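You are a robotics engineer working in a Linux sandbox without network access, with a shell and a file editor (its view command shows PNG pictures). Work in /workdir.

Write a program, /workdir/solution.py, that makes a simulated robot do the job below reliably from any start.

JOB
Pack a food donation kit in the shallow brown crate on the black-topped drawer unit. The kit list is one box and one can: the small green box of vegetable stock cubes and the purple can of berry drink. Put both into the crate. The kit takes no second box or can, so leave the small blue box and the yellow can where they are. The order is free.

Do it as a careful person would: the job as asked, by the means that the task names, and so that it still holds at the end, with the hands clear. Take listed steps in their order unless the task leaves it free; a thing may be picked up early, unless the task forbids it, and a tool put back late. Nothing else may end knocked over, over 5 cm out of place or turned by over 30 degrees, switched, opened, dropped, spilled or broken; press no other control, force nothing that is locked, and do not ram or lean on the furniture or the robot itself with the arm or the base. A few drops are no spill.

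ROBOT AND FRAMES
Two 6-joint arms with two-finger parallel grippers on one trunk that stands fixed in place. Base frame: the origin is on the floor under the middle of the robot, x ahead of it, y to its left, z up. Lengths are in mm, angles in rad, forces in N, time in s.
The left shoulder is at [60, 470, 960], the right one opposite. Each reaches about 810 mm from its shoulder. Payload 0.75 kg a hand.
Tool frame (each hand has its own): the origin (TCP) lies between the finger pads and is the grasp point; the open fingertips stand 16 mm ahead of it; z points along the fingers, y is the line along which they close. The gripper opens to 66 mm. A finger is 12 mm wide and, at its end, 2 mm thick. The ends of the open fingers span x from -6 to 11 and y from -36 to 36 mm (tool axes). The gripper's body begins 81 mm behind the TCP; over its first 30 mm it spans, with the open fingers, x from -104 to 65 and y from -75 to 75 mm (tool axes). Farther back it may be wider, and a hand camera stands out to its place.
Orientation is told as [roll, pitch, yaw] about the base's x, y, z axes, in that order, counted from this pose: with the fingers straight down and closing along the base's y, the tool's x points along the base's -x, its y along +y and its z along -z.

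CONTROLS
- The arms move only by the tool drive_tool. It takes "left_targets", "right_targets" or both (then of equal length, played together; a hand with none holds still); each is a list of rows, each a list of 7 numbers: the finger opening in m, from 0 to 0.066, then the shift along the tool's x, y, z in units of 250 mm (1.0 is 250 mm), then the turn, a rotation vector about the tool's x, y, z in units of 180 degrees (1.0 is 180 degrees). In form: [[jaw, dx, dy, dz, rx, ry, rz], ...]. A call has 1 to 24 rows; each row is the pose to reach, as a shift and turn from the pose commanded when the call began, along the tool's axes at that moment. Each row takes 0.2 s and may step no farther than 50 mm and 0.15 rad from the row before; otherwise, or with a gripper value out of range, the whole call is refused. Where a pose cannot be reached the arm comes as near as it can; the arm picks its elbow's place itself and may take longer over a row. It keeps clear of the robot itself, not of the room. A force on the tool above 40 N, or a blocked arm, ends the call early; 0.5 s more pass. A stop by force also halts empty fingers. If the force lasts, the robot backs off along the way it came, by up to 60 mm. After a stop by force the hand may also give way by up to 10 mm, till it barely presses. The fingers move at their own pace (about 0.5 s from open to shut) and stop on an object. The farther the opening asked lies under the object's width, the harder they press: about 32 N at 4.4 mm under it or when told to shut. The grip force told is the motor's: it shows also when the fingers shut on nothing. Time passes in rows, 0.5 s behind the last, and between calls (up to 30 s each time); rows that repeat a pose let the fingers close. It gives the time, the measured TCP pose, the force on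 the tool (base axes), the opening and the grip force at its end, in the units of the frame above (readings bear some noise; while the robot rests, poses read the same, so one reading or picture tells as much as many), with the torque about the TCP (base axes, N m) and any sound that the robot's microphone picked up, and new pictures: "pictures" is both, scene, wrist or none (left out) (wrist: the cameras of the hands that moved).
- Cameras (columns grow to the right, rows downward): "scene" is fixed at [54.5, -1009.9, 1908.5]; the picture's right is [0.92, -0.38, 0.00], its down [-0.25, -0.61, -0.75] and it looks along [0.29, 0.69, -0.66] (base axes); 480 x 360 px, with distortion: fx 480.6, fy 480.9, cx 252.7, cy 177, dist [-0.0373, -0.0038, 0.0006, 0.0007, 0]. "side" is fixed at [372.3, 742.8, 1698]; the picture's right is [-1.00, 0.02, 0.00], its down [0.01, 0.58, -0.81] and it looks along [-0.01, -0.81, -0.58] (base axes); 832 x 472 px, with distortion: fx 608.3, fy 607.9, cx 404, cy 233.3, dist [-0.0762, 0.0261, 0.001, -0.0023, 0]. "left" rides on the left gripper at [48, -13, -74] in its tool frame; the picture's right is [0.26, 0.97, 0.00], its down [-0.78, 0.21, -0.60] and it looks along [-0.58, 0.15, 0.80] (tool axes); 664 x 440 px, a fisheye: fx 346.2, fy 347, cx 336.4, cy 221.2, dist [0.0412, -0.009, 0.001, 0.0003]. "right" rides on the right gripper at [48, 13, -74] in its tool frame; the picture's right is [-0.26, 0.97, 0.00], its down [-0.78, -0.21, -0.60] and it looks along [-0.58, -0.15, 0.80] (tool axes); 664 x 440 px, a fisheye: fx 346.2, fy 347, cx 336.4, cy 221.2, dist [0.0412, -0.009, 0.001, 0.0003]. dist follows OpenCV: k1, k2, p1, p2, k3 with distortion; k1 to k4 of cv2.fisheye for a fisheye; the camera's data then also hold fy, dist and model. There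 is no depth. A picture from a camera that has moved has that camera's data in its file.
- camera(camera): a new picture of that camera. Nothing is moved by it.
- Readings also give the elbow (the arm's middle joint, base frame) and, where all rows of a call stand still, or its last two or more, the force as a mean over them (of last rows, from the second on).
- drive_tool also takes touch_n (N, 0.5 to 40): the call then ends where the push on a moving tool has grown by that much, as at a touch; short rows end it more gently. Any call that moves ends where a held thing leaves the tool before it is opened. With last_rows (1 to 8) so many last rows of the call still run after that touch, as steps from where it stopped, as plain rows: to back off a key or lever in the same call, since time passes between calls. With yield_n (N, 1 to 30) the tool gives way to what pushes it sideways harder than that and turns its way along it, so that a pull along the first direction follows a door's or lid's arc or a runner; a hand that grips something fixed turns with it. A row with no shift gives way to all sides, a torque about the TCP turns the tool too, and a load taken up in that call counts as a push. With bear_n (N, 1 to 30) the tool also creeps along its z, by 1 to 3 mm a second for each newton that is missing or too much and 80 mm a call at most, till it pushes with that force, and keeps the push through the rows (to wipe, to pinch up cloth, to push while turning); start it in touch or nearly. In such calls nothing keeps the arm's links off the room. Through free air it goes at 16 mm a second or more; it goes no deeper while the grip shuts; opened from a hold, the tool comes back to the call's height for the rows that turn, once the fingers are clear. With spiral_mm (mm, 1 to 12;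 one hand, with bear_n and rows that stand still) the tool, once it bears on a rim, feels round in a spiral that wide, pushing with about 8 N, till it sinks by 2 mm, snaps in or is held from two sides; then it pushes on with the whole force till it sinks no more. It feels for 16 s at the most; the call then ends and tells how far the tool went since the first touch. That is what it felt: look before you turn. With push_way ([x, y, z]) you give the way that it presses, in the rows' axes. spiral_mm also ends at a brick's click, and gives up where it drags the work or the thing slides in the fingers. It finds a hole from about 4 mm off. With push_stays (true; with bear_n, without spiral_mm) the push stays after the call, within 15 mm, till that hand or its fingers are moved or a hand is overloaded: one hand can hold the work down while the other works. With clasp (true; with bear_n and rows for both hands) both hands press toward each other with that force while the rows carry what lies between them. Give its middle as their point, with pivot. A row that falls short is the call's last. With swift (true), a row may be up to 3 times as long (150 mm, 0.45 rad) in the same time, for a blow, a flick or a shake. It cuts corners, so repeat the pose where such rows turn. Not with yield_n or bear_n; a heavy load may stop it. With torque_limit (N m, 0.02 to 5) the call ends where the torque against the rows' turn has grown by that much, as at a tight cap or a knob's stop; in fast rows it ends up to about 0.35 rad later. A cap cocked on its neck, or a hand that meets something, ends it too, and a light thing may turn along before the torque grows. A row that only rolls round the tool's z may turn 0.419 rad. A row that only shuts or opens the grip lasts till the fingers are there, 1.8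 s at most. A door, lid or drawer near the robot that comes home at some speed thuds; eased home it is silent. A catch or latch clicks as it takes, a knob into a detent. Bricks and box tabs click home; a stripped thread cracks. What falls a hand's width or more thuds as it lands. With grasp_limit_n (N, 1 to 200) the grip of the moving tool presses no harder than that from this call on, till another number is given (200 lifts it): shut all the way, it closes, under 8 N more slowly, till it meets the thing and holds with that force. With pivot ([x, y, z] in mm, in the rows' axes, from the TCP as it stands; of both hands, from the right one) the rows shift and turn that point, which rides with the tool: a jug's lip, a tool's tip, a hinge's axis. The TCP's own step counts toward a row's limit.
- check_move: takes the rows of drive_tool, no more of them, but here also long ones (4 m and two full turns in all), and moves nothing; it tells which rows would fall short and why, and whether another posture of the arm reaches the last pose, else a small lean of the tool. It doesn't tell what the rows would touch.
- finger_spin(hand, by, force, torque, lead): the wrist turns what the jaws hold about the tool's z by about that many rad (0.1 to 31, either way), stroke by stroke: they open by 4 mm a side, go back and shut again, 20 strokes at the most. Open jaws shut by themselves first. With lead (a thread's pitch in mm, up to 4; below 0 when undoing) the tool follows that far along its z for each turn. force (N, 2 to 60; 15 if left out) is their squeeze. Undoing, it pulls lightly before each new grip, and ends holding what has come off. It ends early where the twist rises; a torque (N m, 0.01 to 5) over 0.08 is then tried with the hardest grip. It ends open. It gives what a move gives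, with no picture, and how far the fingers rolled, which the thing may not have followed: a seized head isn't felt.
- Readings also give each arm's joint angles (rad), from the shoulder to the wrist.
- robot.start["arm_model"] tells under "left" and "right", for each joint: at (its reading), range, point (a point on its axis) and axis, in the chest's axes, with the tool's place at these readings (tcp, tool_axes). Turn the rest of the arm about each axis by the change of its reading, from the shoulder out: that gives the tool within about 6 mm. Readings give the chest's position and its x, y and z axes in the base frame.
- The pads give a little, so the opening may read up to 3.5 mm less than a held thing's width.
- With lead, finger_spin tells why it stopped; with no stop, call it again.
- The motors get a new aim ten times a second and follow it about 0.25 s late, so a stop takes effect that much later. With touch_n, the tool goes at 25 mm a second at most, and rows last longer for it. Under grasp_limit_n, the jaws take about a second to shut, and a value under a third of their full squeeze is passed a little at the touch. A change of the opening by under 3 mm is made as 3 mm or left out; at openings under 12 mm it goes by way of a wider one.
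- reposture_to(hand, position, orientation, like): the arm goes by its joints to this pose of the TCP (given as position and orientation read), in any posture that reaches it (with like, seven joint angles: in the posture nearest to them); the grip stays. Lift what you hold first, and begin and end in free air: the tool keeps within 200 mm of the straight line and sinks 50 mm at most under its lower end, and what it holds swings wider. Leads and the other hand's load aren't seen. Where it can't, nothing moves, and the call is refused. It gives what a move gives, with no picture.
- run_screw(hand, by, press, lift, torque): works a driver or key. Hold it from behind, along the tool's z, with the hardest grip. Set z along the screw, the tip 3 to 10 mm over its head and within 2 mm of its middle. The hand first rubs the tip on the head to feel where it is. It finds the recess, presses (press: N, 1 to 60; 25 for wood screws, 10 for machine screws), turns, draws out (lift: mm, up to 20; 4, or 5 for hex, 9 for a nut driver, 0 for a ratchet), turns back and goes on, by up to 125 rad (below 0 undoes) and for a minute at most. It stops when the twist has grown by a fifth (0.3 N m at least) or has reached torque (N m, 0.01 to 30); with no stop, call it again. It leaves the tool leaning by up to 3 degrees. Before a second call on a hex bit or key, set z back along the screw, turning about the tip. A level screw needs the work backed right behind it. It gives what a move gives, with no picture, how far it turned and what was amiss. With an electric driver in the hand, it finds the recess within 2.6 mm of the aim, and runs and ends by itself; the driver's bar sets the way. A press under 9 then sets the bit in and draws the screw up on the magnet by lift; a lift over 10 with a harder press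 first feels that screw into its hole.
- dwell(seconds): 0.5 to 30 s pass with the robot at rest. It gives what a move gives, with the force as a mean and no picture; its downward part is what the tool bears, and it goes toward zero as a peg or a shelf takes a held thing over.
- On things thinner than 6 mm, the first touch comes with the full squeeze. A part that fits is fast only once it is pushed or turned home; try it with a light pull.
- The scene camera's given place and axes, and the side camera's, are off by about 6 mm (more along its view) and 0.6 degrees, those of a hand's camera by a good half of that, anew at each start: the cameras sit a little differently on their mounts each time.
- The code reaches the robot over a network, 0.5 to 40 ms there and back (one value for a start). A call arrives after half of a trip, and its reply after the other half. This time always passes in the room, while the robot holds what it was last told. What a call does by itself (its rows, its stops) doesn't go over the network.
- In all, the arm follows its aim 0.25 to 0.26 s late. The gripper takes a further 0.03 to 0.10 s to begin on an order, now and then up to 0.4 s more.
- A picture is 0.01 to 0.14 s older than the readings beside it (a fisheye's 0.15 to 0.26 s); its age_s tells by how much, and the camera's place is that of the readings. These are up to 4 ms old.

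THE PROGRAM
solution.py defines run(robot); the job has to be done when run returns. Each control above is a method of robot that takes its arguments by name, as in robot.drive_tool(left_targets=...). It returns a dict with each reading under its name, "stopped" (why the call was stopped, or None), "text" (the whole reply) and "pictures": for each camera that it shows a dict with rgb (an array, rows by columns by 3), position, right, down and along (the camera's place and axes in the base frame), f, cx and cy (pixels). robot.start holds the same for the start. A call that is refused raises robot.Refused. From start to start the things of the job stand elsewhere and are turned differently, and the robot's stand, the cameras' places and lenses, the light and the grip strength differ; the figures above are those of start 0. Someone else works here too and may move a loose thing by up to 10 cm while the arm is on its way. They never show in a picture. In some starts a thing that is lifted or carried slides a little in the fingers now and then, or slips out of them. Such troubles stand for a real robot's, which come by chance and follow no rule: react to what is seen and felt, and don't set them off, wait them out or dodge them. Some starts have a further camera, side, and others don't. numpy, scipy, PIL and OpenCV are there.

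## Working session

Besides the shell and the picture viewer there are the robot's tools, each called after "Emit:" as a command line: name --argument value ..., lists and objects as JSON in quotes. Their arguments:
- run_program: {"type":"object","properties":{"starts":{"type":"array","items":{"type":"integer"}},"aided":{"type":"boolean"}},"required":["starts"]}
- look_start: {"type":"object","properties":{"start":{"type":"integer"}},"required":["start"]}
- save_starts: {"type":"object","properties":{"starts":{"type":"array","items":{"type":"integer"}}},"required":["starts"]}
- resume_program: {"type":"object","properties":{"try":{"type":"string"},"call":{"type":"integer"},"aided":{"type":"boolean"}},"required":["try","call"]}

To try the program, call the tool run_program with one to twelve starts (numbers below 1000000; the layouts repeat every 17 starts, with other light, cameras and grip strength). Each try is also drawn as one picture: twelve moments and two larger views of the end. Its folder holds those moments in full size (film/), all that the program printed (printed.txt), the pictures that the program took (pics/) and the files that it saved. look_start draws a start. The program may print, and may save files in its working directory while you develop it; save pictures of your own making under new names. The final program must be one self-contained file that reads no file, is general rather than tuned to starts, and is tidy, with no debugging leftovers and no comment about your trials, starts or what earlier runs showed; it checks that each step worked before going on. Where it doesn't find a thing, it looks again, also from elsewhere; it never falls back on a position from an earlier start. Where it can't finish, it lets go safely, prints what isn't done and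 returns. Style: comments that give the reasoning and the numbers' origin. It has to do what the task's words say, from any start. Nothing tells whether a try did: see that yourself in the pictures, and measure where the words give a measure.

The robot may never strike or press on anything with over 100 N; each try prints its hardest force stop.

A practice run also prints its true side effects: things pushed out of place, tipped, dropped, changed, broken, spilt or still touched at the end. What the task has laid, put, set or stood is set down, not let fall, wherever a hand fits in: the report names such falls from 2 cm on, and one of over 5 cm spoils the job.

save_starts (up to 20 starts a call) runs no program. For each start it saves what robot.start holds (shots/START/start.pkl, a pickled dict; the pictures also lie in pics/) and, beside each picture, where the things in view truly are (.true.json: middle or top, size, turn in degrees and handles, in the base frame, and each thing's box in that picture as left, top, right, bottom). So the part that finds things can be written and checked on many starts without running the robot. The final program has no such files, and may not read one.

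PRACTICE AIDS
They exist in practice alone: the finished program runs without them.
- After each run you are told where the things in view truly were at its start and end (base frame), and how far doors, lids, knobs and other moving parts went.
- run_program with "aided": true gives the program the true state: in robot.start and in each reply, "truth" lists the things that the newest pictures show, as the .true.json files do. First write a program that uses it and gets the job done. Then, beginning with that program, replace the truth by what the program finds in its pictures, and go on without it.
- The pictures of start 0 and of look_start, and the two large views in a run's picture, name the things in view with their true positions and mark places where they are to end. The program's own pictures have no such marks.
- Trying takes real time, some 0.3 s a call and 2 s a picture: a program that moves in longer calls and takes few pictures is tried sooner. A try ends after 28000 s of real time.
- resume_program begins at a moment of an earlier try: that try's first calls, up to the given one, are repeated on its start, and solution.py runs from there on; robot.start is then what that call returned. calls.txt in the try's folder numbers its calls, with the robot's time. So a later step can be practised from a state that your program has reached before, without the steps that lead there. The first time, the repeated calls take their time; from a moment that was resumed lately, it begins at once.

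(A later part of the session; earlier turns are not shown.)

View /workdir/runs/010_start16/film.png

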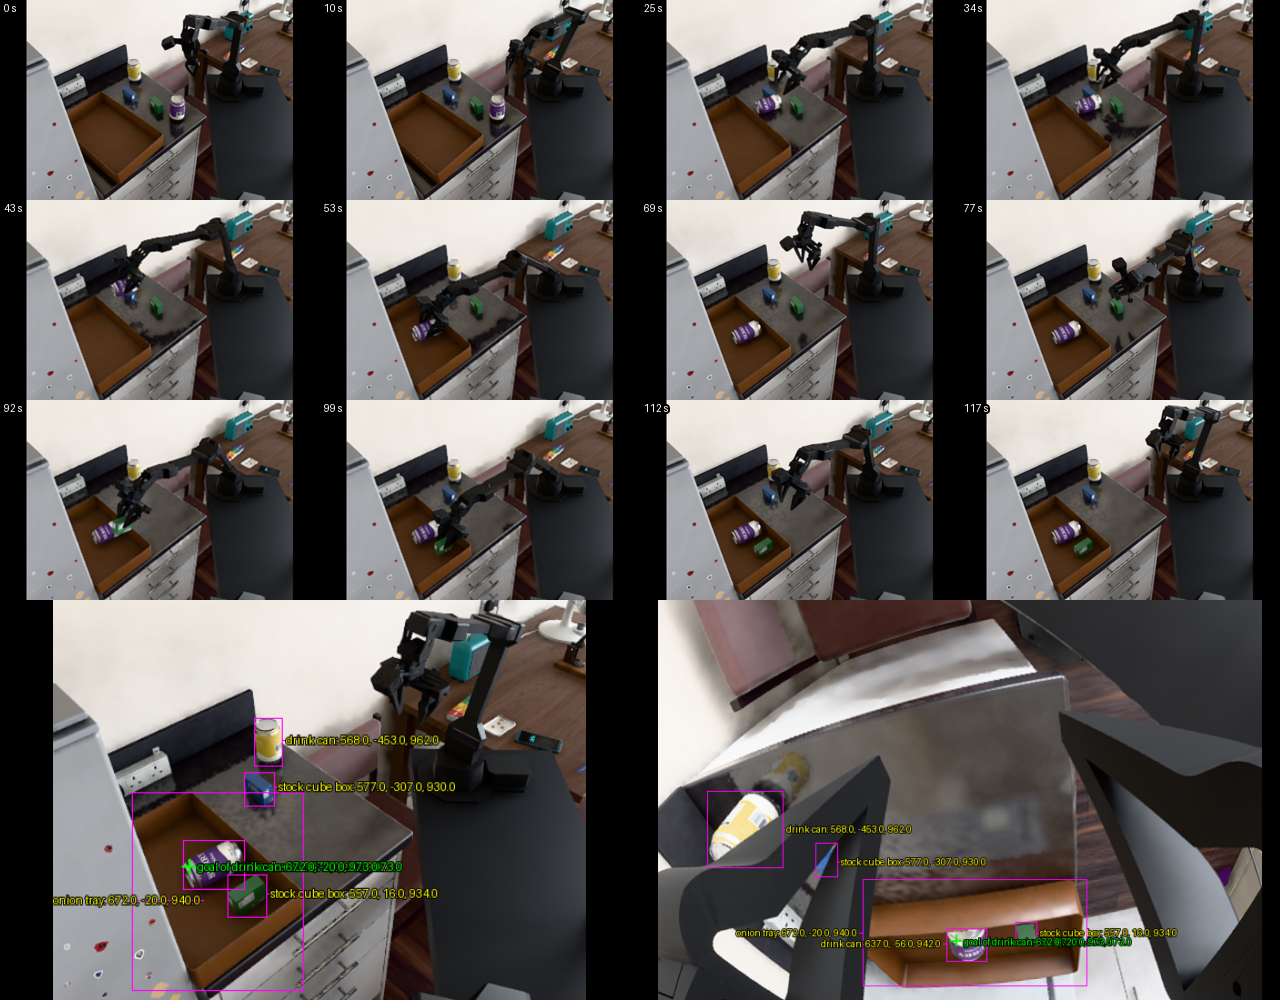

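```bash
cd /workdir/dev; ls; cat mk.sh; wc -l p*.py; cat p0_head.py p1_see.py
```

```text
a.txt
b.txt
bad.py
base.py
c.png
c1.py
cal.pkl
cal.py
cal2.pkl
cal2.py
crop.py
d1.py
dbg.py
e1.txt
e2.txt
ev.py
evall.py
fin.pkl
fin.py
fin2.py
fin3.py
finobs.pkl
geo.py
lag.py
m1.png
m2.png
m3.png
mk.sh
mont.py
o1.py
o2.py
o3.py
o4.py
o5.py
o6.py
p0_head.py
p1_old.py
p1_see.py
p2_kin.py
p2_kin.v1
p3_job.py
p3_job.v1
p9_dev.py
pl.py
pl2.py
rp.py
rp15.png
rp16.png
rp2.py
rp3.png
rp5.png
rp6.png
rp7.png
show.py
sol_final_tmp.py
summ.py
t.png
t1.py
t2.py
t3.py
tile.py
tr.sh
#!/bin/bash
# mk.sh dev|noside|final [purple|green : practice drop]
cd /workdir/dev
cat p0_head.py p1_see.py p2_kin.py p3_job.py > ../solution.py
F=None; [ -n "$2" ] && F="'$2'"
if [ "$1" = dev ]; then sed "s/%NOSIDE%/False/; s/%FAULT%/$F/" p9_dev.py >> ../solution.py; fi
if [ "$1" = noside ]; then sed "s/%NOSIDE%/True/; s/%FAULT%/$F/" p9_dev.py >> ../solution.py; fi
python -m py_compile ../solution.py && echo built $1 $2
   20 p0_head.py
  557 p1_old.py
  597 p1_see.py
  183 p2_kin.py
  314 p3_job.py
   59 p9_dev.py
   12 pl.py
   23 pl2.py
 1765 total
"""Pack the purple can and the green stock cube box into the brown crate.

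Seeing: the five things have known shapes and distinct colours, so their
outlines are fitted to the pictures.  The same fit estimates how far every
camera and hand truly lies from its reading, which puts fingers and things in
one frame.

Acting: the crate lies beyond the reach of a hand that points straight down, so
each thing is taken and set down with the hand leaning outward.  The can is as
wide as the open fingers; they are centred on its narrower lid by the hand
camera and slid down over the neck, because a grip on the sloping neck would
squeeze it out.

Units are mm, rad and N, in the base frame unless said otherwise.
"""
import itertools

import cv2
import numpy as np

DEG = np.pi / 180
UP = np.array([0.0, 0.0, 1.0])

# The room and the things, as measured; these are the same wherever things stand.
TOP_Z = 905.0                       # the drawer unit's top
CRATE_SIZE = (250.0, 400.0, 70.0)
CRATE_FLOOR, CRATE_WALL = 4.0, 7.0  # thicknesses
BOX_SIZE = (70.0, 30.0, 50.0)
CAN_RADIUS, CAN_HEIGHT = 33.0, 115.0
THINGS = ("crate", "purple", "green", "yellow", "blue")
KIT = {"purple": "the purple can", "green": "the green box"}

# The arms, from robot.start["arm_model"]; the left one is the right one's mirror image.
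HANDS = ("left", "right")
SHOULDER = {"left": np.array([60.0, 470.0, 960.0]), "right": np.array([60.0, -470.0, 960.0])}
ROLL_SENSE = {"left": -1, "right": 1}
UPPER_ARM, FOREARM, WRIST_TO_TCP = 306.0, 300.0, 200.0
JAW_OPEN = 66.0

# Per colour: middle and half width of its hue (degrees), its usual saturation
# and its usual chroma, measured in white-balanced pictures.  The glossy top
# mirrors each thing in the same hue, but with a third of the chroma.
COLOURS = {"crate": (29, 9, 0.65, 0.20), "purple": (270, 26, 0.40, 0.20), "green": (131, 24, 0.38, 0.18),
           "yellow": (51, 11, 0.42, 0.34), "blue": (216, 12, 0.52, 0.26)}


# ---------------------------------------------------------------- geometry

def rot(vector):
    return cv2.Rodrigues(np.asarray(vector, float))[0]


def rot_vector(matrix):
    return cv2.Rodrigues(np.ascontiguousarray(matrix, float))[0].ravel()


def unit(v):
    return v / (np.linalg.norm(v, axis=-1, keepdims=True) + 1e-12)


def wrap(angle, period=2 * np.pi):
    return (angle + period / 2) % period - period / 2


def tool_axes(poses):
    """A pose is x, y, z, heading and lean: the fingers lean from straight down
    toward the heading, and close level."""
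    heading, lean = poses[..., 3], poses[..., 4]
    y = np.stack([-np.sin(heading), np.cos(heading), 0 * lean], -1)
    z = np.stack([np.sin(lean) * np.cos(heading), np.sin(lean) * np.sin(heading), -np.cos(lean)], -1)
    return np.stack([np.cross(y, z), y, z], -1)


def read_pose(reply, hand):
    roll, pitch, yaw = np.diag(reply[hand + "_orientation"])
    return np.array(reply[hand + "_position"], float), rot(yaw) @ rot(pitch) @ rot(roll) * [-1, 1, -1]


class Shape:
    """A convex body lofted through rings of points, with its foot at z = 0.

    paint tells for the lower cap, each band between rings and the upper cap
    whether it has the thing's colour (1), has not (0) or has it in part (-1).
    """

    def __init__(self, rings, paint, cell, turn=np.eye(3), shift=(0, 0, 0)):
        rings = np.asarray(rings, float) @ turn.T + shift
        count, n = rings.shape[:2]
        self.corners = rings.reshape(-1, 3)
        self.middle = (self.corners.min(0) + self.corners.max(0)) / 2
        self.half = (self.corners.max(0) - self.corners.min(0)) / 2
        faces = [rings[0]] + [rings[[i, i, i + 1, i + 1], [j, (j + 1) % n, (j + 1) % n, j]]
                              for i in range(count - 1) for j in range(n)] + [rings[-1]]
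        self.paint = np.array([paint[0], *np.repeat(paint[1:-1], n), paint[-1]])
        self.centres = np.array([f.mean(0) for f in faces])
        normals = unit(np.array([np.cross(f - f.mean(0), np.roll(f, 1, 0) - f.mean(0)).sum(0) for f in faces]))
        self.normals = normals * np.sign(((self.centres - self.middle) * normals).sum(1))[:, None]

        # Outline points: spread along every edge, each with its two faces.
        def band(i, j):
            return 0 if i < 0 else len(faces) - 1 if i == count - 1 else 1 + i * n + j % n
        edges = [(rings[i, j], rings[i, (j + 1) % n], band(i - 1, j), band(i, j))
                 for i in range(count) for j in range(n)]
        edges += [(rings[i, j], rings[i + 1, j], band(i, j - 1), band(i, j))
                  for i in range(count - 1) for j in range(n)]
        rows = [(a + (b - a) * t, unit(b - a), (f, g))
                for a, b, f, g in edges for t in self.cells(b - a, cell / 2)]
        self.edge_points, self.edge_ways, self.edge_faces = map(np.array, zip(*rows))

        # Surface points of the coloured faces, each with the area that it stands for.
        rows = []
        for k in np.flatnonzero(self.paint == 1):
            ring = faces[k]
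            quads = [ring[[i, i + 1, -i - 2, -i - 1]] for i in range(len(ring) // 2 - 1)]
            for a, b, c, d in quads:
                us, vs = self.cells((b - a + c - d) / 2, cell), self.cells((d - a + c - b) / 2, cell)
                for u, v in itertools.product(us, vs):
                    near, far = a + (b - a) * u, d + (c - d) * u
                    area = np.linalg.norm(np.cross(far - near, (b - a) * (1 - v) + (c - d) * v))
                    rows.append((near + (far - near) * v, self.normals[k], area / len(us) / len(vs)))
        self.skin_points, self.skin_normals, self.skin_areas = map(np.array, zip(*rows))

    @staticmethod
    def cells(span, size):
        count = max(1, round(np.linalg.norm(span) / size))
        return (np.arange(count) + 0.5) / count

    def outline(self, eye):
        """The points where the colour ends as seen from eye, with the edges'
        directions and a direction into the colour."""
        facing = (unit(eye - self.centres) * self.normals).sum(1) > 0
        shown = (facing & (self.paint == 1))[self.edge_faces]
        doubtful = (facing & (self.paint == -1))[self.edge_faces].any(1)
        keep = (shown[:, 0] != shown[:, 1]) & ~doubtful
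        face = np.where(shown[keep, 0], self.edge_faces[keep, 0], self.edge_faces[keep, 1])
        points = self.edge_points[keep]
        return points, self.edge_ways[keep], unit(self.centres[face] - points)


def oblong(x0, x1, y0, y1, z, chamfer=0.0):
    c = chamfer
    corners = [(x1, y0), (x1, y1), (x0, y1), (x0, y0)] if not c else [
        (x1 - c, y0), (x1, y0 + c), (x1, y1 - c), (x1 - c, y1),
        (x0 + c, y1), (x0, y1 - c), (x0, y0 + c), (x0 + c, y0)]
    return [(x, y, z) for x, y in corners]


def block(length, width, height, cell, chamfer=0.0):
    rings = [oblong(-length / 2, length / 2, -width / 2, width / 2, z, chamfer) for z in (0, height)]
    return Shape(rings, [1, 1, 1], cell)


def lathed(profile, paint, turn=np.eye(3), shift=(0, 0, 0)):
    angles = np.arange(28) * 2 * np.pi / 28
    rings = [np.c_[r * np.cos(angles), r * np.sin(angles), z + 0 * angles] for r, z in profile]
    return Shape(rings, paint, 16, turn, shift)


# The can's profile as (radius, height), measured in close-up pictures: foot,
# wavy lower end of the print, print, silver band, coloured neck, silver rim.
STANDING_CAN = lathed([(27, 0), (33, 8), (33, 34), (33, 97), (31, 105), (29, 109), (27.3, 115)],
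                      [0, 0, -1, 1, 0, 1, 0, 0])
# A lying can's ends are easily mistaken for each other, so it is known by its
# print alone, whose middle lies within 9 mm of the can's.
LYING_CAN = lathed([(27, -60), (33, -49), (33, -32), (33, 32), (33, 49), (27, 60)], [0, 0, 0, 1, 0, 0, 0],
                   rot([0, np.pi / 2, 0]), (0, 0, CAN_RADIUS))

# The ways in which each thing can rest, the usual one first.  The fingers
# always close across a shape's y.
BOXES = [block(*np.take(BOX_SIZE, order), 12) for order in ((0, 1, 2), (0, 2, 1), (2, 1, 0))]
SHAPES = {"crate": [block(*CRATE_SIZE, 36, chamfer=9)], "purple": [STANDING_CAN, LYING_CAN],
          "green": BOXES, "yellow": [STANDING_CAN], "blue": BOXES[:1]}

# A finger in the tool frame, y counted outward from its pad, as measured in the
# hand cameras' pictures: rings from tip to root, and the pad's straight far edge
# as an outline (points, their direction, a direction into the finger).
FINGER = np.array([oblong(-3, 11, 0, 3, 16), oblong(-17, 19, 4, 18, -30), oblong(-28, 26, 6, 42, -70)], float)
PAD_EDGE = np.linspace([-3.7, 0.55, 8], [-18.8, 4.7, -35], 16)
PAD_OUTLINE = PAD_EDGE, unit(np.gradient(PAD_EDGE, axis=0)), np.tile([0.0, 1.0, 0.0], (16, 1))


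# ------------------------------------------------------------------ seeing

def colour_maps(rgb):
    """Per colour, how strongly each pixel shows it."""
    image = cv2.GaussianBlur(np.asarray(rgb, np.float32), (0, 0), 0.7) / 255
    # White balance: most of a kitchen is grey, so make the nearly grey pixels grey.
    sample = image[::4, ::4].reshape(-1, 3)
    sample = sample[(sample.max(1) > 0.12) & (sample.max(1) < 0.96)]
    gain = np.ones(3, np.float32)
    for limit in (0.3, 0.2, 0.15):
        grey = sample * gain
        grey = grey[np.ptp(grey, axis=1) < limit * grey.max(1)]
        if len(grey) > 200:
            gain = np.clip(gain / np.median(grey / grey.mean(1, keepdims=True), axis=0), 0.75, 1.3)
    # Burnt-out pixels have lost their cast already.
    burnt = np.clip((image.min(2, keepdims=True) - 0.8) / 0.15, 0, 1)
    hue, saturation, value = cv2.split(cv2.cvtColor(image * (gain + (1 - gain) * burnt), cv2.COLOR_RGB2HSV))
    chroma = saturation * value
    maps = {"finger": np.clip(1 - value - chroma, 0, 1),
            "pale": np.clip((value - 2 * chroma - 0.25) / 0.15, 0, 1)}
    for name, (middle, width, usual_saturation, usual_chroma) in COLOURS.items():
        fit = np.clip(3 - 2 * np.abs(wrap(hue - middle, 360)) / width, 0, 1)
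        fit *= np.clip((saturation / usual_saturation - 0.3) / 0.3, 0, 1)
        maps[name] = fit * np.minimum(chroma / usual_chroma, 1.0 if name == "crate" else 1.6)
    return maps


class View:
    """One picture with its lens, its colour maps and the reading of its place."""

    def __init__(self, name, picture, readings):
        self.name = name
        self.lens = {key: value for key, value in picture.items() if key != "rgb"}
        self.maps = colour_maps(picture["rgb"])
        self.size = self.maps["crate"].shape
        self.position = np.array(picture["position"], float)
        self.axes = np.array([picture[key] for key in ("right", "down", "along")], float).T
        self.readings = readings
        self.hidden = np.zeros(self.size, np.uint8)
        if name in HANDS:
            self.tool = read_pose(readings, name)
            self.jaw = readings[name + "_grip_width"]

    def votes(self, name, hidden):
        """Per pixel, from 1 where it has the thing's colour to -0.7 where it hasn't.
        Pale pixels say little: they may be a label, or the fridge in the way."""
        colour = np.clip((self.maps[name] - 0.35) / 0.4, 0, 1)
        against = 0.7 * (1 - 0.85 * self.maps["pale"]) * (1 - hidden)
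        return (colour - against * (1 - colour)).astype(np.float32)

    def pixels(self, points):
        """Where points given in the camera's axes appear; far outside if they don't."""
        lens = self.lens
        k = [*lens.get("dist", ()), 0, 0, 0, 0, 0]
        x, y, z = np.moveaxis(points, -1, 0)
        if lens.get("model") == "fisheye":
            radius = np.hypot(x, y) + 1e-9
            angle = np.arctan2(radius, z)
            s = angle * angle
            scale = angle * (1 + s * (k[0] + s * (k[1] + s * (k[2] + s * k[3])))) / radius
            u, v = x * scale, y * scale
        else:
            a, b = x / np.maximum(z, 1), y / np.maximum(z, 1)
            s = np.minimum(a * a + b * b, 1.5)      # the polynomial folds back beyond the picture
            scale = 1 + s * (k[0] + s * (k[1] + s * k[4]))
            u = a * scale + 2 * k[2] * a * b + k[3] * (s + 2 * a * a)
            v = b * scale + 2 * k[3] * a * b + k[2] * (s + 2 * b * b)
        return np.stack([u * lens["f"] + lens["cx"], v * lens.get("fy", lens["f"]) + lens["cy"]], -1)

    def rays(self, pixels):
        """The inverse of pixels, as directions in the camera's axes."""
        lens = self.lens
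        flat = (pixels - [lens["cx"], lens["cy"]]) / lens["f"]
        for _ in range(6):
            radius = np.linalg.norm(flat, axis=1, keepdims=True) + 1e-9
            angle = radius if lens.get("model") == "fisheye" else np.arctan(radius)
            rays = np.hstack([flat / radius * np.sin(angle), np.cos(angle)])
            flat = flat + (pixels - self.pixels(rays)) / lens["f"]
        return rays

    def sample(self, image, pixels, outside):
        flat = np.clip(pixels, -99, 9999).astype(np.float32).reshape(-1, pixels.shape[-2], 2)
        parts = [cv2.remap(image, flat[i:i + 30000], None, cv2.INTER_LINEAR, borderValue=outside)
                 for i in range(0, len(flat), 30000)]
        return np.vstack(parts).reshape(pixels.shape[:-1])

    def cover(self, mask, points, grow):
        """Paint the convex body with these corners (camera's axes) into mask."""
        points = points[points[:, 2] > 0.2 * np.linalg.norm(points, axis=1)]
        if len(points) < 3:
            return
        ring = unit(points[cv2.convexHull((points[:, :2] / points[:, 2:]).astype(np.float32),
                                          returnPoints=False)[:, 0]])
        ring = np.linspace(ring, np.roll(ring, -1, 0), 6, axis=1).reshape(-1, 3)
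        polygon = [np.clip(self.pixels(ring), -3000, 3000).astype(np.int32)]
        cv2.fillPoly(mask, polygon, 1)
        cv2.polylines(mask, polygon, True, 1, 2 * grow)


class Scene:
    """What is believed about the things and the cameras, kept as a Kalman filter.

    A thing's state is x, y, the height of its foot and its turn.  A fixed
< truncated lines 365-447 >
        cube = np.array(oblong(-1, 1, -1, 1, -1) + oblong(-1, 1, -1, 1, 1), float)
        for hand in HANDS:
            at, turn = read_pose(view.readings, hand)
            elbow, wrist = np.array(view.readings[hand + "_elbow"]), at - WRIST_TO_TCP * turn[:, 2]
            parts = [np.vstack([a + 28 * cube, b + 28 * cube]) for a, b in ((SHOULDER[hand], elbow), (elbow, wrist))]
            parts += [at + np.array(part) @ turn.T for part in (
                oblong(-35, 35, -70, 70, -60) + oblong(-30, 30, -40, 40, -200) + oblong(-6, 6, -36, 36, 16),
                oblong(-104, 0, -25, 25, -85) + oblong(-104, 0, -25, 25, -135))]
            for part in parts:
                view.cover(view.hidden, (part - eye) @ axes, 1)

    def mask_for(self, view, name):
        """The pixels in which the robot or a nearer thing may hide this thing."""
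        mask = view.hidden.copy()
        depth = {n: np.linalg.norm(self.seen_from(view, n, s.middle)) for n, s in self.shape.items()}
        for other, shape in self.shape.items():
            if other == name or (other == "crate" and name not in depth):
                continue
            if other != "crate":
                if name == "crate" or depth[other] < depth.get(name, np.inf):
                    grow = 3 + int(3 * view.lens["f"] / depth[other])
                    view.cover(mask, self.seen_from(view, other, shape.corners), grow)
                continue
            # Each of the crate's walls hides a thing that stands behind it.
            at, turn = self.thing_pose("crate")
            ends = (np.array([self.camera_pose(view)[0], self.thing_pose(name)[0]]) - at) @ turn
            for axis in (0, 1):
                for sign in (-1, 1):
                    if np.prod(sign * ends[:, axis] - shape.half[axis]) < 0:
                        wall = shape.corners[sign * shape.corners[:, axis] > shape.half[axis] - 12]
                        view.cover(mask, self.seen_from(view, "crate", wall), 2)
        return mask

    # -- finding things anywhere

    def support(self, votes, shape, states, place):
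        """Per view and trial state, the votes within the thing's coloured outline,
        as a share of the pixels that such a thing would fill at place."""
        cos, sin = np.cos(states[:, 3]), np.sin(states[:, 3])
        turns = np.stack([cos, sin, 0 * cos, -sin, cos, 0 * cos, 0 * cos, 0 * cos, 1 + 0 * cos], 1).reshape(-1, 3, 3)
        points = shape.skin_points @ turns + states[:, None, :3]
        normals = shape.skin_normals @ turns
        shares = []
        for view, image in votes.items():
            eye, axes = self.camera_pose(view)
            values = view.sample(image, view.pixels((points - eye) @ axes), 0)
            sight = eye - points
            areas = np.maximum((unit(sight) * normals).sum(2), 0) * shape.skin_areas / (sight ** 2).sum(2)
            # A convex body shows a quarter of its surface on average.
            full = shape.skin_areas.sum() / 4 / np.sum((eye - [*place, TOP_Z + shape.middle[2]]) ** 2)
            shares.append((areas * values).sum(1) / full)
        return np.array(shares)

    def patches(self, views, name):
        """The places on the top to which patches of the thing's colour point."""
        shape, places = SHAPES[name][0], []
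        for view in views:
            eye, axes = self.camera_pose(view)
            found = cv2.morphologyEx((view.maps[name] > 0.55).astype(np.uint8), cv2.MORPH_CLOSE, np.ones((5, 5)))
            _, _, stats, middles = cv2.connectedComponentsWithStats(found)
            largest = 1 + np.argsort(-stats[1:, cv2.CC_STAT_AREA])[:6]
            for ray, area in zip(view.rays(middles[largest]) @ axes.T, stats[largest, cv2.CC_STAT_AREA]):
                distance = (TOP_Z + 1.2 * shape.middle[2] - eye[2]) / min(ray[2], -1e-3)
                share = area * (distance / view.lens["f"]) ** 2 / (shape.skin_areas.sum() / 4)
                place = (eye + distance * ray)[:2]
                if distance > 0 and 0.06 < share < 4 and self.plausible(name, place):
                    places.append(place)
        return [p for i, p in enumerate(places) if all(np.linalg.norm(p - q) > 15 for q in places[:i])]

    def plausible(self, name, place):
        if name in self.confirmed:      # people move things by 100 mm at most
            return np.linalg.norm(place - self.state(name)[:2]) < 170
        # Ahead of the robot, near an arm, and on the same 600 mm top as the crate.
        if place[0] < 100 or min(np.linalg.norm(place - s[:2]) for s in SHOULDER.values()) > 950:
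            return False
        return name == "crate" or "crate" not in self.shape or np.linalg.norm(place - self.state("crate")[:2]) < 550

    @staticmethod
    def rating(shares):
        """The sum over the views, with the second best counted twice: a bag of
        like colour on the floor matches a place on the top from one viewpoint only."""
        return shares.sum(0) + (np.sort(shares, 0)[-2] if len(shares) > 1 else 0)

    def foot_height(self, name, places):
        inside = self.inset(places) > 0 if name != "crate" and "crate" in self.shape else 0 * places[..., 0]
        return TOP_Z + CRATE_FLOOR * inside

    def inset(self, places):
        """How far places lie inside the crate's outline."""
        at, turn = self.thing_pose("crate")
        return (np.array(CRATE_SIZE[:2]) / 2 - np.abs((places[..., :2] - at[:2]) @ turn[:2, :2])).min(-1)

    def search(self, votes, name):
        """The best supported way for the thing to rest: (support per view, shape, state)."""
        best = (np.full(len(votes), -9.0), None, None)
        shapes = SHAPES[name] if name in self.fallen else SHAPES[name][:1]
        # A patch's middle is off by up to a third of a partly hidden thing's size.
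        step = 40.0 if name == "crate" else 14.0
        for shape, (x, y) in itertools.product(shapes, self.patches(votes, name)):
            round_ = shape is STANDING_CAN
            turns = [0.0] if round_ else np.arange(6) * 30 * DEG
            trials = np.array([(x + i * step, y + j * step, 0, turn) for turn in turns
                               for i in range(-2, 3) for j in range(-2, 3)])
            for scale in (0.5, 0.25, 0.125, 0):
                trials[:, 2] = self.foot_height(name, trials)
                place = self.state(name)[:2] if name in self.confirmed else (x, y)
                shares = self.support(votes, shape, trials, place)
                pick = self.rating(shares).argmax()
                state = trials[pick]
                trials = state + scale * np.array([(i * step, j * step, 0, k * 30 * DEG) for i in (-1, 0, 1)
                                                   for j in (-1, 0, 1) for k in ((0,) if round_ else (-1, 0, 1))])
            if self.rating(shares[:, pick]) > self.rating(best[0]):
                best = (shares[:, pick], shape, state)
        return best

    # -- fitting outlines

    def edge_rows(self, view, name, mask, shrink):
        """Compare one body's outline with one picture.  Gives the state's indices
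        that it depends on, the Jacobian, the offsets found (px) and their weights."""
        finger = name not in THINGS
        matrix, offset = self.to_camera(view, name)
        points, ways, inward = PAD_OUTLINE if finger else self.shape[name].outline(-offset @ matrix.T)
        pixels, ahead, inside = (view.pixels(p @ matrix + offset) for p in (points, points + ways, points + inward))
        normals = unit(ahead - pixels) @ [[0, 1], [-1, 0]]
        normals *= -np.sign(((inside - pixels) * normals).sum(1, keepdims=True))
        keep = view.sample(mask.astype(np.float32), pixels[None], 1)[0] == 0 if len(points) else []
        if np.sum(keep) < 4:
            return None
        points, pixels, normals = points[keep], pixels[keep], normals[keep]

        owners = [] if finger else [name, view.name]
        columns = np.concatenate([self.index[n] for n in owners + [view.name + " mount"] if n in self.index])
        jacobian = np.empty((len(points), len(columns)))
        for c, column in enumerate(columns):
            nudged = self.x.copy()
            nudged[column] += 1e-4
            m, o = self.to_camera(view, name, nudged)
            jacobian[:, c] = ((view.pixels(points @ m + o) - pixels) * normals).sum(1) / 1e-4

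        # Search along each normal, as far as the outline's place is in doubt,
        # for the strongest step out of the colour.
        doubt = np.sqrt(np.median((jacobian @ self.cov[np.ix_(columns, columns)] * jacobian).sum(1)))
        px_per_mm = view.lens["f"] / np.linalg.norm(points @ matrix + offset, axis=1)
        reach = int(max(np.clip(2.5 * doubt, 5, 45) * shrink, 4 + np.median(px_per_mm)))
        steps = np.arange(-reach - 4, reach + 5)
        lines = pixels[:, None] + steps[:, None] * normals[:, None]
        profile = view.sample(view.maps["finger" if finger else name], lines, 0)
        blind = view.sample(mask.astype(np.float32), lines, 1) > 0
        windows = np.lib.stride_tricks.sliding_window_view
        drop = windows(profile, 7, 1) @ (np.array([1, 2, 2, 0, -2, -2, -1]) / 5)
        drop[windows(blind, 7, 1).any(2)] = np.nan
        before, here, after = drop[:, :-2], drop[:, 1:-1], drop[:, 2:]
        peaks = np.where((here >= before) & (here > after), here, 0)
        pick = (peaks * np.exp(-0.7 * (steps[4:-4] / reach) ** 2)).argmax(1)
        row = np.arange(len(points))
        good = peaks[row, pick] > (0.1 if finger else 0.25)
        if good.sum() < 4:
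            return None
        before, here, after = (a[row, pick][good] for a in (before, here, after))
        found = steps[4:-4][pick][good] + 0.5 * (after - before) / (2 * here - before - after)

        # An edge is good to a pixel plus the shape's own error.  Neighbours err
        # together, so a whole outline counts as no more than 16 points.
        noise = np.hypot(1.0, (2.5 if name == "crate" else 0.5) * px_per_mm[good])
        outlier = 1 + (found / np.maximum(1.5 * noise, reach / 3)) ** 2
        weights = min(1, 16 / len(points)) / (noise ** 2 + (reach / 4) ** 2 * (shrink > 0)) / outlier ** 2
        return columns, jacobian[good], found, weights

    def fit(self, views, prior, cov):
        """One update of the filter: wide searches first, then narrower ones."""
        self.cov, information = cov, np.linalg.inv(cov)
        for shrink in (1, 1, 0.6, 0.6, 0.35, 0.2, 0, 0):
            hessian, gradient = information.copy(), information @ (prior - self.x)
            for view in views:
                self.mask_robot(view)
                bodies = [(name, self.mask_for(view, name)) for name in self.shape if name != self.held]
                if view.name in HANDS and view.jaw > 50 and not self.held:
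                    bodies += [(sign, 0 * view.hidden) for sign in (-1, 1)]
                for name, mask in bodies:
                    rows = self.edge_rows(view, name, mask, shrink)
                    if rows:
                        columns, jacobian, found, weights = rows
                        hessian[np.ix_(columns, columns)] += jacobian.T * weights @ jacobian
                        gradient[columns] += jacobian.T * weights @ found
            self.x = self.x + np.linalg.solve(hessian, gradient)
        self.cov = np.linalg.inv(hessian)

    def loosen(self, views):
        """Allow for what may have changed since the last look."""
        def add(name, spread):
            self.cov[self.index[name], self.index[name]] += np.square(spread)
        for name in self.shape:         # nudges too small for the search to notice
            add(name, [2.5, 2.5, 0, 1.5 * DEG if name == "crate" else 4 * DEG])
        for view in views:
            if view.name in HANDS:
                joints = np.array(view.readings[view.name + "_joint angles"])
                change = joints - self.last_joints.get(view.name, joints)
                self.last_joints[view.name] = joints
                # Most of a hand's error arises before its last joint and doesn't roll with it.
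                i, carry = self.index[view.name], np.eye(len(self.x))
                carry[np.ix_(i, i)] = np.kron(np.eye(2), rot(-ROLL_SENSE[view.name] * change[-1] * UP))
                self.x, self.cov = carry @ self.x, carry @ self.cov @ carry.T
                # Play in the joints, and sag that changes with posture.
                moved = min(np.linalg.norm(change), 1.5)
                add(view.name, [1 + 4 * moved] * 3 + [(0.4 + 1.3 * moved) * DEG] * 3)

    def judge(self, views, name):
        """The votes on a thing, and per view the support for where it is believed to be."""
        votes = {view: view.votes(name, self.mask_for(view, name)) for view in views}
        if name not in self.shape:
            return votes, np.zeros(len(views))
        state = self.state(name)
        return votes, self.support(votes, self.shape[name], state[None], state[:2])[:, 0]

    def update(self, views):
        """Take in pictures of one moment.  A thing that is new, or that fits
        clearly better elsewhere, is put there and the fit is done over."""
        self.loosen(views)
        prior, cov = self.x.copy(), self.cov.copy()
        self.fit(views, prior, cov)
        # The crate goes first: it is large enough to be found by cameras that
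        # are still degrees off, and then shows how far off they are.
        for group, ratio, margin in ((THINGS[:1], 1.04, 0.04), (THINGS[1:], 1.2, 0.15)):
            changed = False
            for name in group:
                # A hand's camera shows too little of the crate to tell that it has moved.
                judges = [view for view in views if not (name == "crate" and name in self.confirmed
                                                         and view.name in HANDS)]
                if name == self.held or not judges:
                    continue
                votes, shares = self.judge(judges, name)
                new, shape, state = self.search(votes, name)
                # A thing already known must fit better in the clearest view as well.
                clear = new.argmax()
                if (self.rating(new) > ratio * max(self.rating(shares), 0) + margin
                        and (name not in self.confirmed or new[clear] > ratio * shares[clear] + margin / 2)):
                    self.put(name, shape, state)
                    i = self.index[name]
                    prior[i], cov[i, :], cov[:, i] = state, self.cov[i, :], self.cov[:, i]
                    changed = True
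                elif shares.sum() < -0.2:       # its place is in plain view, and empty
                    self.forget(name)
            if changed:
                self.fit(views, prior, cov)
        for name in THINGS:
            shares = self.judge(views, name)[1]
            self.evidence[name] = dict(zip((view.name for view in views), shares))
            if np.sum(shares > 0.1) > 1:
                self.confirmed.add(name)
```

```bash
cd /workdir/dev; cat p2_kin.py
```

```text
# ---------------------------------------------------------------- planning

RISE = np.array([0.0, 0.0, 1.0, 0.0, 0.0])      # one mm upward, as a change of pose
LEANS = np.arange(0, 51, 5) * DEG
# While it pulls up, the shoulder's friction holds the arm this angle under its command.
SAG = 0.055


def hull_points(x0, x1, y0, y1, z0, z1):
    """Points on a block's surface, at most 20 mm apart."""
    lines = [np.linspace(a, b, int(np.ceil((b - a) / 20)) + 1) for a, b in ((x0, x1), (y0, y1), (z0, z1))]
    points = np.array(list(itertools.product(*lines)))
    return points[((points == points.min(0)) | (points == points.max(0))).any(1)]


# The gripper's body within its told bounds: the finger rail, the hand camera
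# on the side toward the robot, the bracket on the far side, and the motor.
BODY = np.vstack([hull_points(-30, 30, -75, 75, -120, -81), hull_points(35, 65, -28, 28, -100, -74),
                  hull_points(-104, -35, -25, 25, -120, -81), hull_points(-35, 35, -35, 35, -200, -140)])


def backed(pose, distance):
    """The pose that far back along the fingers."""
    return pose - np.r_[distance * tool_axes(pose)[:, 2], 0, 0]


def hand_points(jaw):
    finger = np.vstack([np.linspace(a, b, 4).reshape(-1, 3) for a, b in zip(FINGER, FINGER[1:])]) + [0, jaw / 2, 0]
    return np.vstack([finger, finger * [1, -1, 1], BODY])


def shortfall(margin, wanted):
    """The cost of a margin in mm: it grows below the wanted one, and steeply below zero."""
    return np.maximum(wanted - margin, 0) ** 2 + 30 * np.minimum(margin, 0) ** 2


class Grasp:
    """A way to hold a thing: its shape, the hand's pose, and the play beside each open finger."""

    def __init__(self, shape, pose, play):
        self.shape, self.pose, self.play = shape, pose, play
        self.width = 2 * shape.half[1]
        self.jaw = min(self.width + 2 * play, JAW_OPEN)
        self.height = self.height_on(shape)
        # The thing's edges in the tool frame.
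        self.load = (shape.edge_points[::4] - self.height * UP) @ tool_axes(np.array([0, 0, 0, 0, pose[4]]))

    @staticmethod
    def height_on(shape):
        """The TCP's height over the thing's foot: high, to keep the hand above the
        crate's rim, but on a can's full width and with the fingertips off the top."""
        if shape is STANDING_CAN:
            return 78.0
        return CAN_RADIUS + 2 if shape is LYING_CAN else max(2 * shape.half[2] - 14, 26)


class Planner:
    """Chooses poses and routes for one hand by their margins of reach and clearance."""

    def __init__(self, scene, hand):
        self.scene, self.hand, self.shoulder = scene, hand, SHOULDER[hand]

    def bearing(self, places):
        return np.arctan2(places[..., 1] - self.shoulder[1], places[..., 0] - self.shoulder[0])

    def reading_for(self, poses):
        """What the arm reads when the hand truly has these poses."""
        error = self.scene.state(self.hand)
        axes = tool_axes(poses) @ rot(error[3:]).T
        return poses[..., :3] - axes @ error[:3], axes

    def slack(self, poses):
        """How far poses lie within the arm's range, with a radian counted as 200 mm."""
        at, axes = self.reading_for(poses)
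        wrist = at - WRIST_TO_TCP * axes[..., 2] - self.shoulder
        reach = np.linalg.norm(wrist, axis=-1)
        corner = np.arccos(np.clip((FOREARM ** 2 + reach ** 2 - UPPER_ARM ** 2) / (2 * FOREARM * reach), -1, 1))
        slope = (np.arcsin(wrist[..., 2] / reach) - corner)[..., None]
        forearm = np.cos(slope) * unit(wrist * [1, 1, 0]) + np.sin(slope) * UP
        bend = np.arccos(np.clip((forearm * axes[..., 2]).sum(-1), -1, 1))
        roll = np.arccos(np.clip((unit(np.cross(forearm, axes[..., 2])) * axes[..., 1]).sum(-1), -1, 1))
        # The arm is driven to 598 mm at most and sags from there.  The wrist bends
        # to 2.2 rad and rolls to 2.97; nearly straight, it would spin the forearm.
        return np.minimum.reduce([590 - reach, reach - 170, 200 * (2.14 - bend), 200 * (bend - 0.2),
                                  200 * (2.85 - roll)])

    def eased(self, poses):
        """The poses with as much more lean as the arm needs to reach them, 20 degrees at most."""
        options = poses + np.arange(21).reshape(-1, *[1] * poses.ndim) * np.array([0, 0, 0, 0, DEG])
        extra = np.minimum(self.slack(options), 12).argmax(0)
        return np.take_along_axis(options, extra[None, ..., None], 0)[0]

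    def clearance(self, poses, points, without=(), top=True):
        """Per pose, the least distance from these points of the tool frame to the top and the things."""
        world = points @ np.swapaxes(tool_axes(poses), -1, -2) + poses[..., None, :3]
        gaps = [world[..., 2] - TOP_Z if top else np.full(world.shape[:-1], np.inf)]
        for name, shape in self.scene.shape.items():
            if name in without:
                continue
            at, turn = self.scene.thing_pose(name)
            local = (world - at) @ turn - shape.middle
            x, y, z = np.moveaxis(np.abs(local) - shape.half, -1, 0)
            if shape is STANDING_CAN:
                x, y = np.hypot(local[..., 0], local[..., 1]) - CAN_RADIUS, z.clip(max=0) - 99
            elif name == "crate":       # only its walls
                x, y = np.abs(np.maximum(x, y) + CRATE_WALL / 2) - CRATE_WALL / 2, z.clip(max=0) - 99
            outside = np.sqrt(x.clip(0) ** 2 + y.clip(0) ** 2 + z.clip(0) ** 2)
            gaps.append(outside + np.maximum.reduce([x, y, z]).clip(max=0))
        return np.min(gaps, 0).min(-1)

    def view(self, place, height=TOP_Z + 50):
        """A pose from which the hand's camera has the place above the fingers in its picture."""
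        poses = np.array([[*place[:2], height, self.bearing(place), lean] for lean in LEANS[1:9]])
        poses[:, :3] -= tool_axes(poses) @ [-42, 0, 205]
        return poses[np.minimum(self.slack(poses), 15).argmax()]

    def route(self, start, goal, points, gap, without=()):
        """The straight way from start to goal, raised where these points of the tool
        frame need it to keep the gap.  It begins over start and ends over goal."""
        count = 2 + int(max(np.linalg.norm((goal - start)[:2]) / 20, abs(goal - start)[3] / 0.15))
        line, rises = np.linspace(start, goal, count), np.arange(0, 221, 10)
        sag = SAG * np.linalg.norm(line[:, :2] - self.shoulder[:2], axis=1, keepdims=True) * RISE
        gaps = [self.clearance(self.eased(line + rise * RISE) - sag, points, without) for rise in rises]
        needed = rises[np.minimum(gaps, gap).argmax(0)]
        # Be up one step early and stay up one step longer, on ramps of 45 degrees.
        apart = np.abs(np.subtract.outer(np.arange(count), np.arange(count)))
        return self.eased(line + (needed - 20 * (apart - 1).clip(0)).max(1, keepdims=True) * RISE)

    def spot(self, name, grasp, lean, reserved=None):
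        """The best pose for setting the thing down in the crate at this lean: (cost, pose)."""
        at, turn = self.scene.thing_pose("crate")
        # A wall may stand at the crate's end, so the hand keeps off the ends.
        places = at + np.array([(x, y, 0) for x in range(-90, 91, 6) for y in range(-112, 113, 16)]) @ turn.T
        poses = np.c_[places, self.bearing(places), np.full(len(places), lean)]
        poses[:, 2] = self.resting_height(grasp, lean, TOP_Z + CRATE_FLOOR)
        costs = shortfall(self.slack(poses), 16) - 0.05 * self.scene.inset(places).clip(max=90)
        if reserved is not None:        # half the hand's width and half the can's, with 25 mm to spare
            costs += shortfall(np.linalg.norm(places[:, :2] - reserved[:2], axis=1) - 108, 25) / 2
        costs += shortfall(self.clearance(poses, grasp.load, [name], top=False), 28)
        best = np.argsort(costs)[:80]
        costs = costs[best] + shortfall(self.clearance(poses[best], hand_points(grasp.jaw), [name], top=False), 18)
        # A tilted thing tips into place when let go; a can stands it less well than a box.
        tilt = abs(lean - grasp.pose[4]) / DEG
        return costs.min() + (8 if grasp.shape is STANDING_CAN else 1.5) * tilt ** 2, poses[best[costs.argmin()]]

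    @staticmethod
    def resting_height(grasp, lean, floor):
        return floor - (grasp.load @ tool_axes(np.array([0, 0, 0, 0, lean])).T)[:, 2].min()

    def best_spot(self, name, grasp, reserved):
        leans = grasp.pose[4] + np.arange(0, 31, 5) * DEG
        return min((self.spot(name, grasp, lean, reserved) for lean in leans), key=lambda found: found[0])

    def grasp_at(self, name, heading, lean, play=13):
        """The grasp nearest to this heading that closes across the thing."""
        shape, state = self.scene.shape[name], self.scene.state(name)
        if shape is not STANDING_CAN:
            heading += wrap(state[3] - heading, np.pi)
        return Grasp(shape, np.r_[state[:2], state[2] + Grasp.height_on(shape), heading, lean], play)

    def best_grasp(self, name, reserved):
        """The grasp with the best margins, both here and in the crate."""
        bearing = self.bearing(self.scene.state(name))
        # A standing can is best seen from a leaning hand, and can be taken from any
        # side.  The aim is good to 3 mm, so 7 mm of play will do in a tight place.
        if self.scene.shape[name] is STANDING_CAN:
            leans, liked, options = LEANS[3:], 35 * DEG, [(turn, 0) for turn in (0, -20, 20, -45, 45)]
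        else:
            leans, liked, options = LEANS[:-2], 15 * DEG, list(itertools.product((-90, 90), (13, 7)))
        best = (np.inf, None)
        for lean in leans:
            grasps = [self.grasp_at(name, bearing + turn * DEG, lean, play) for turn, play in options]
            there = self.best_spot(name, grasps[0], reserved)[0] + 100 * (lean - liked) ** 2
            for grasp in grasps:
                way = np.array([backed(grasp.pose, d) for d in (0, 20, 40, 60, 80)] + [grasp.pose + 30 * RISE])
                gap = self.clearance(way, hand_points(grasp.jaw), [name], top=False).min()
                cost = (there + shortfall(gap, 22) + shortfall(self.slack(way).min(), 10)
                        + 8 * (grasp.pose[3] - bearing) ** 2 - 5 * grasp.play)
                if cost < best[0]:
                    best = (cost, grasp)
        return best
```

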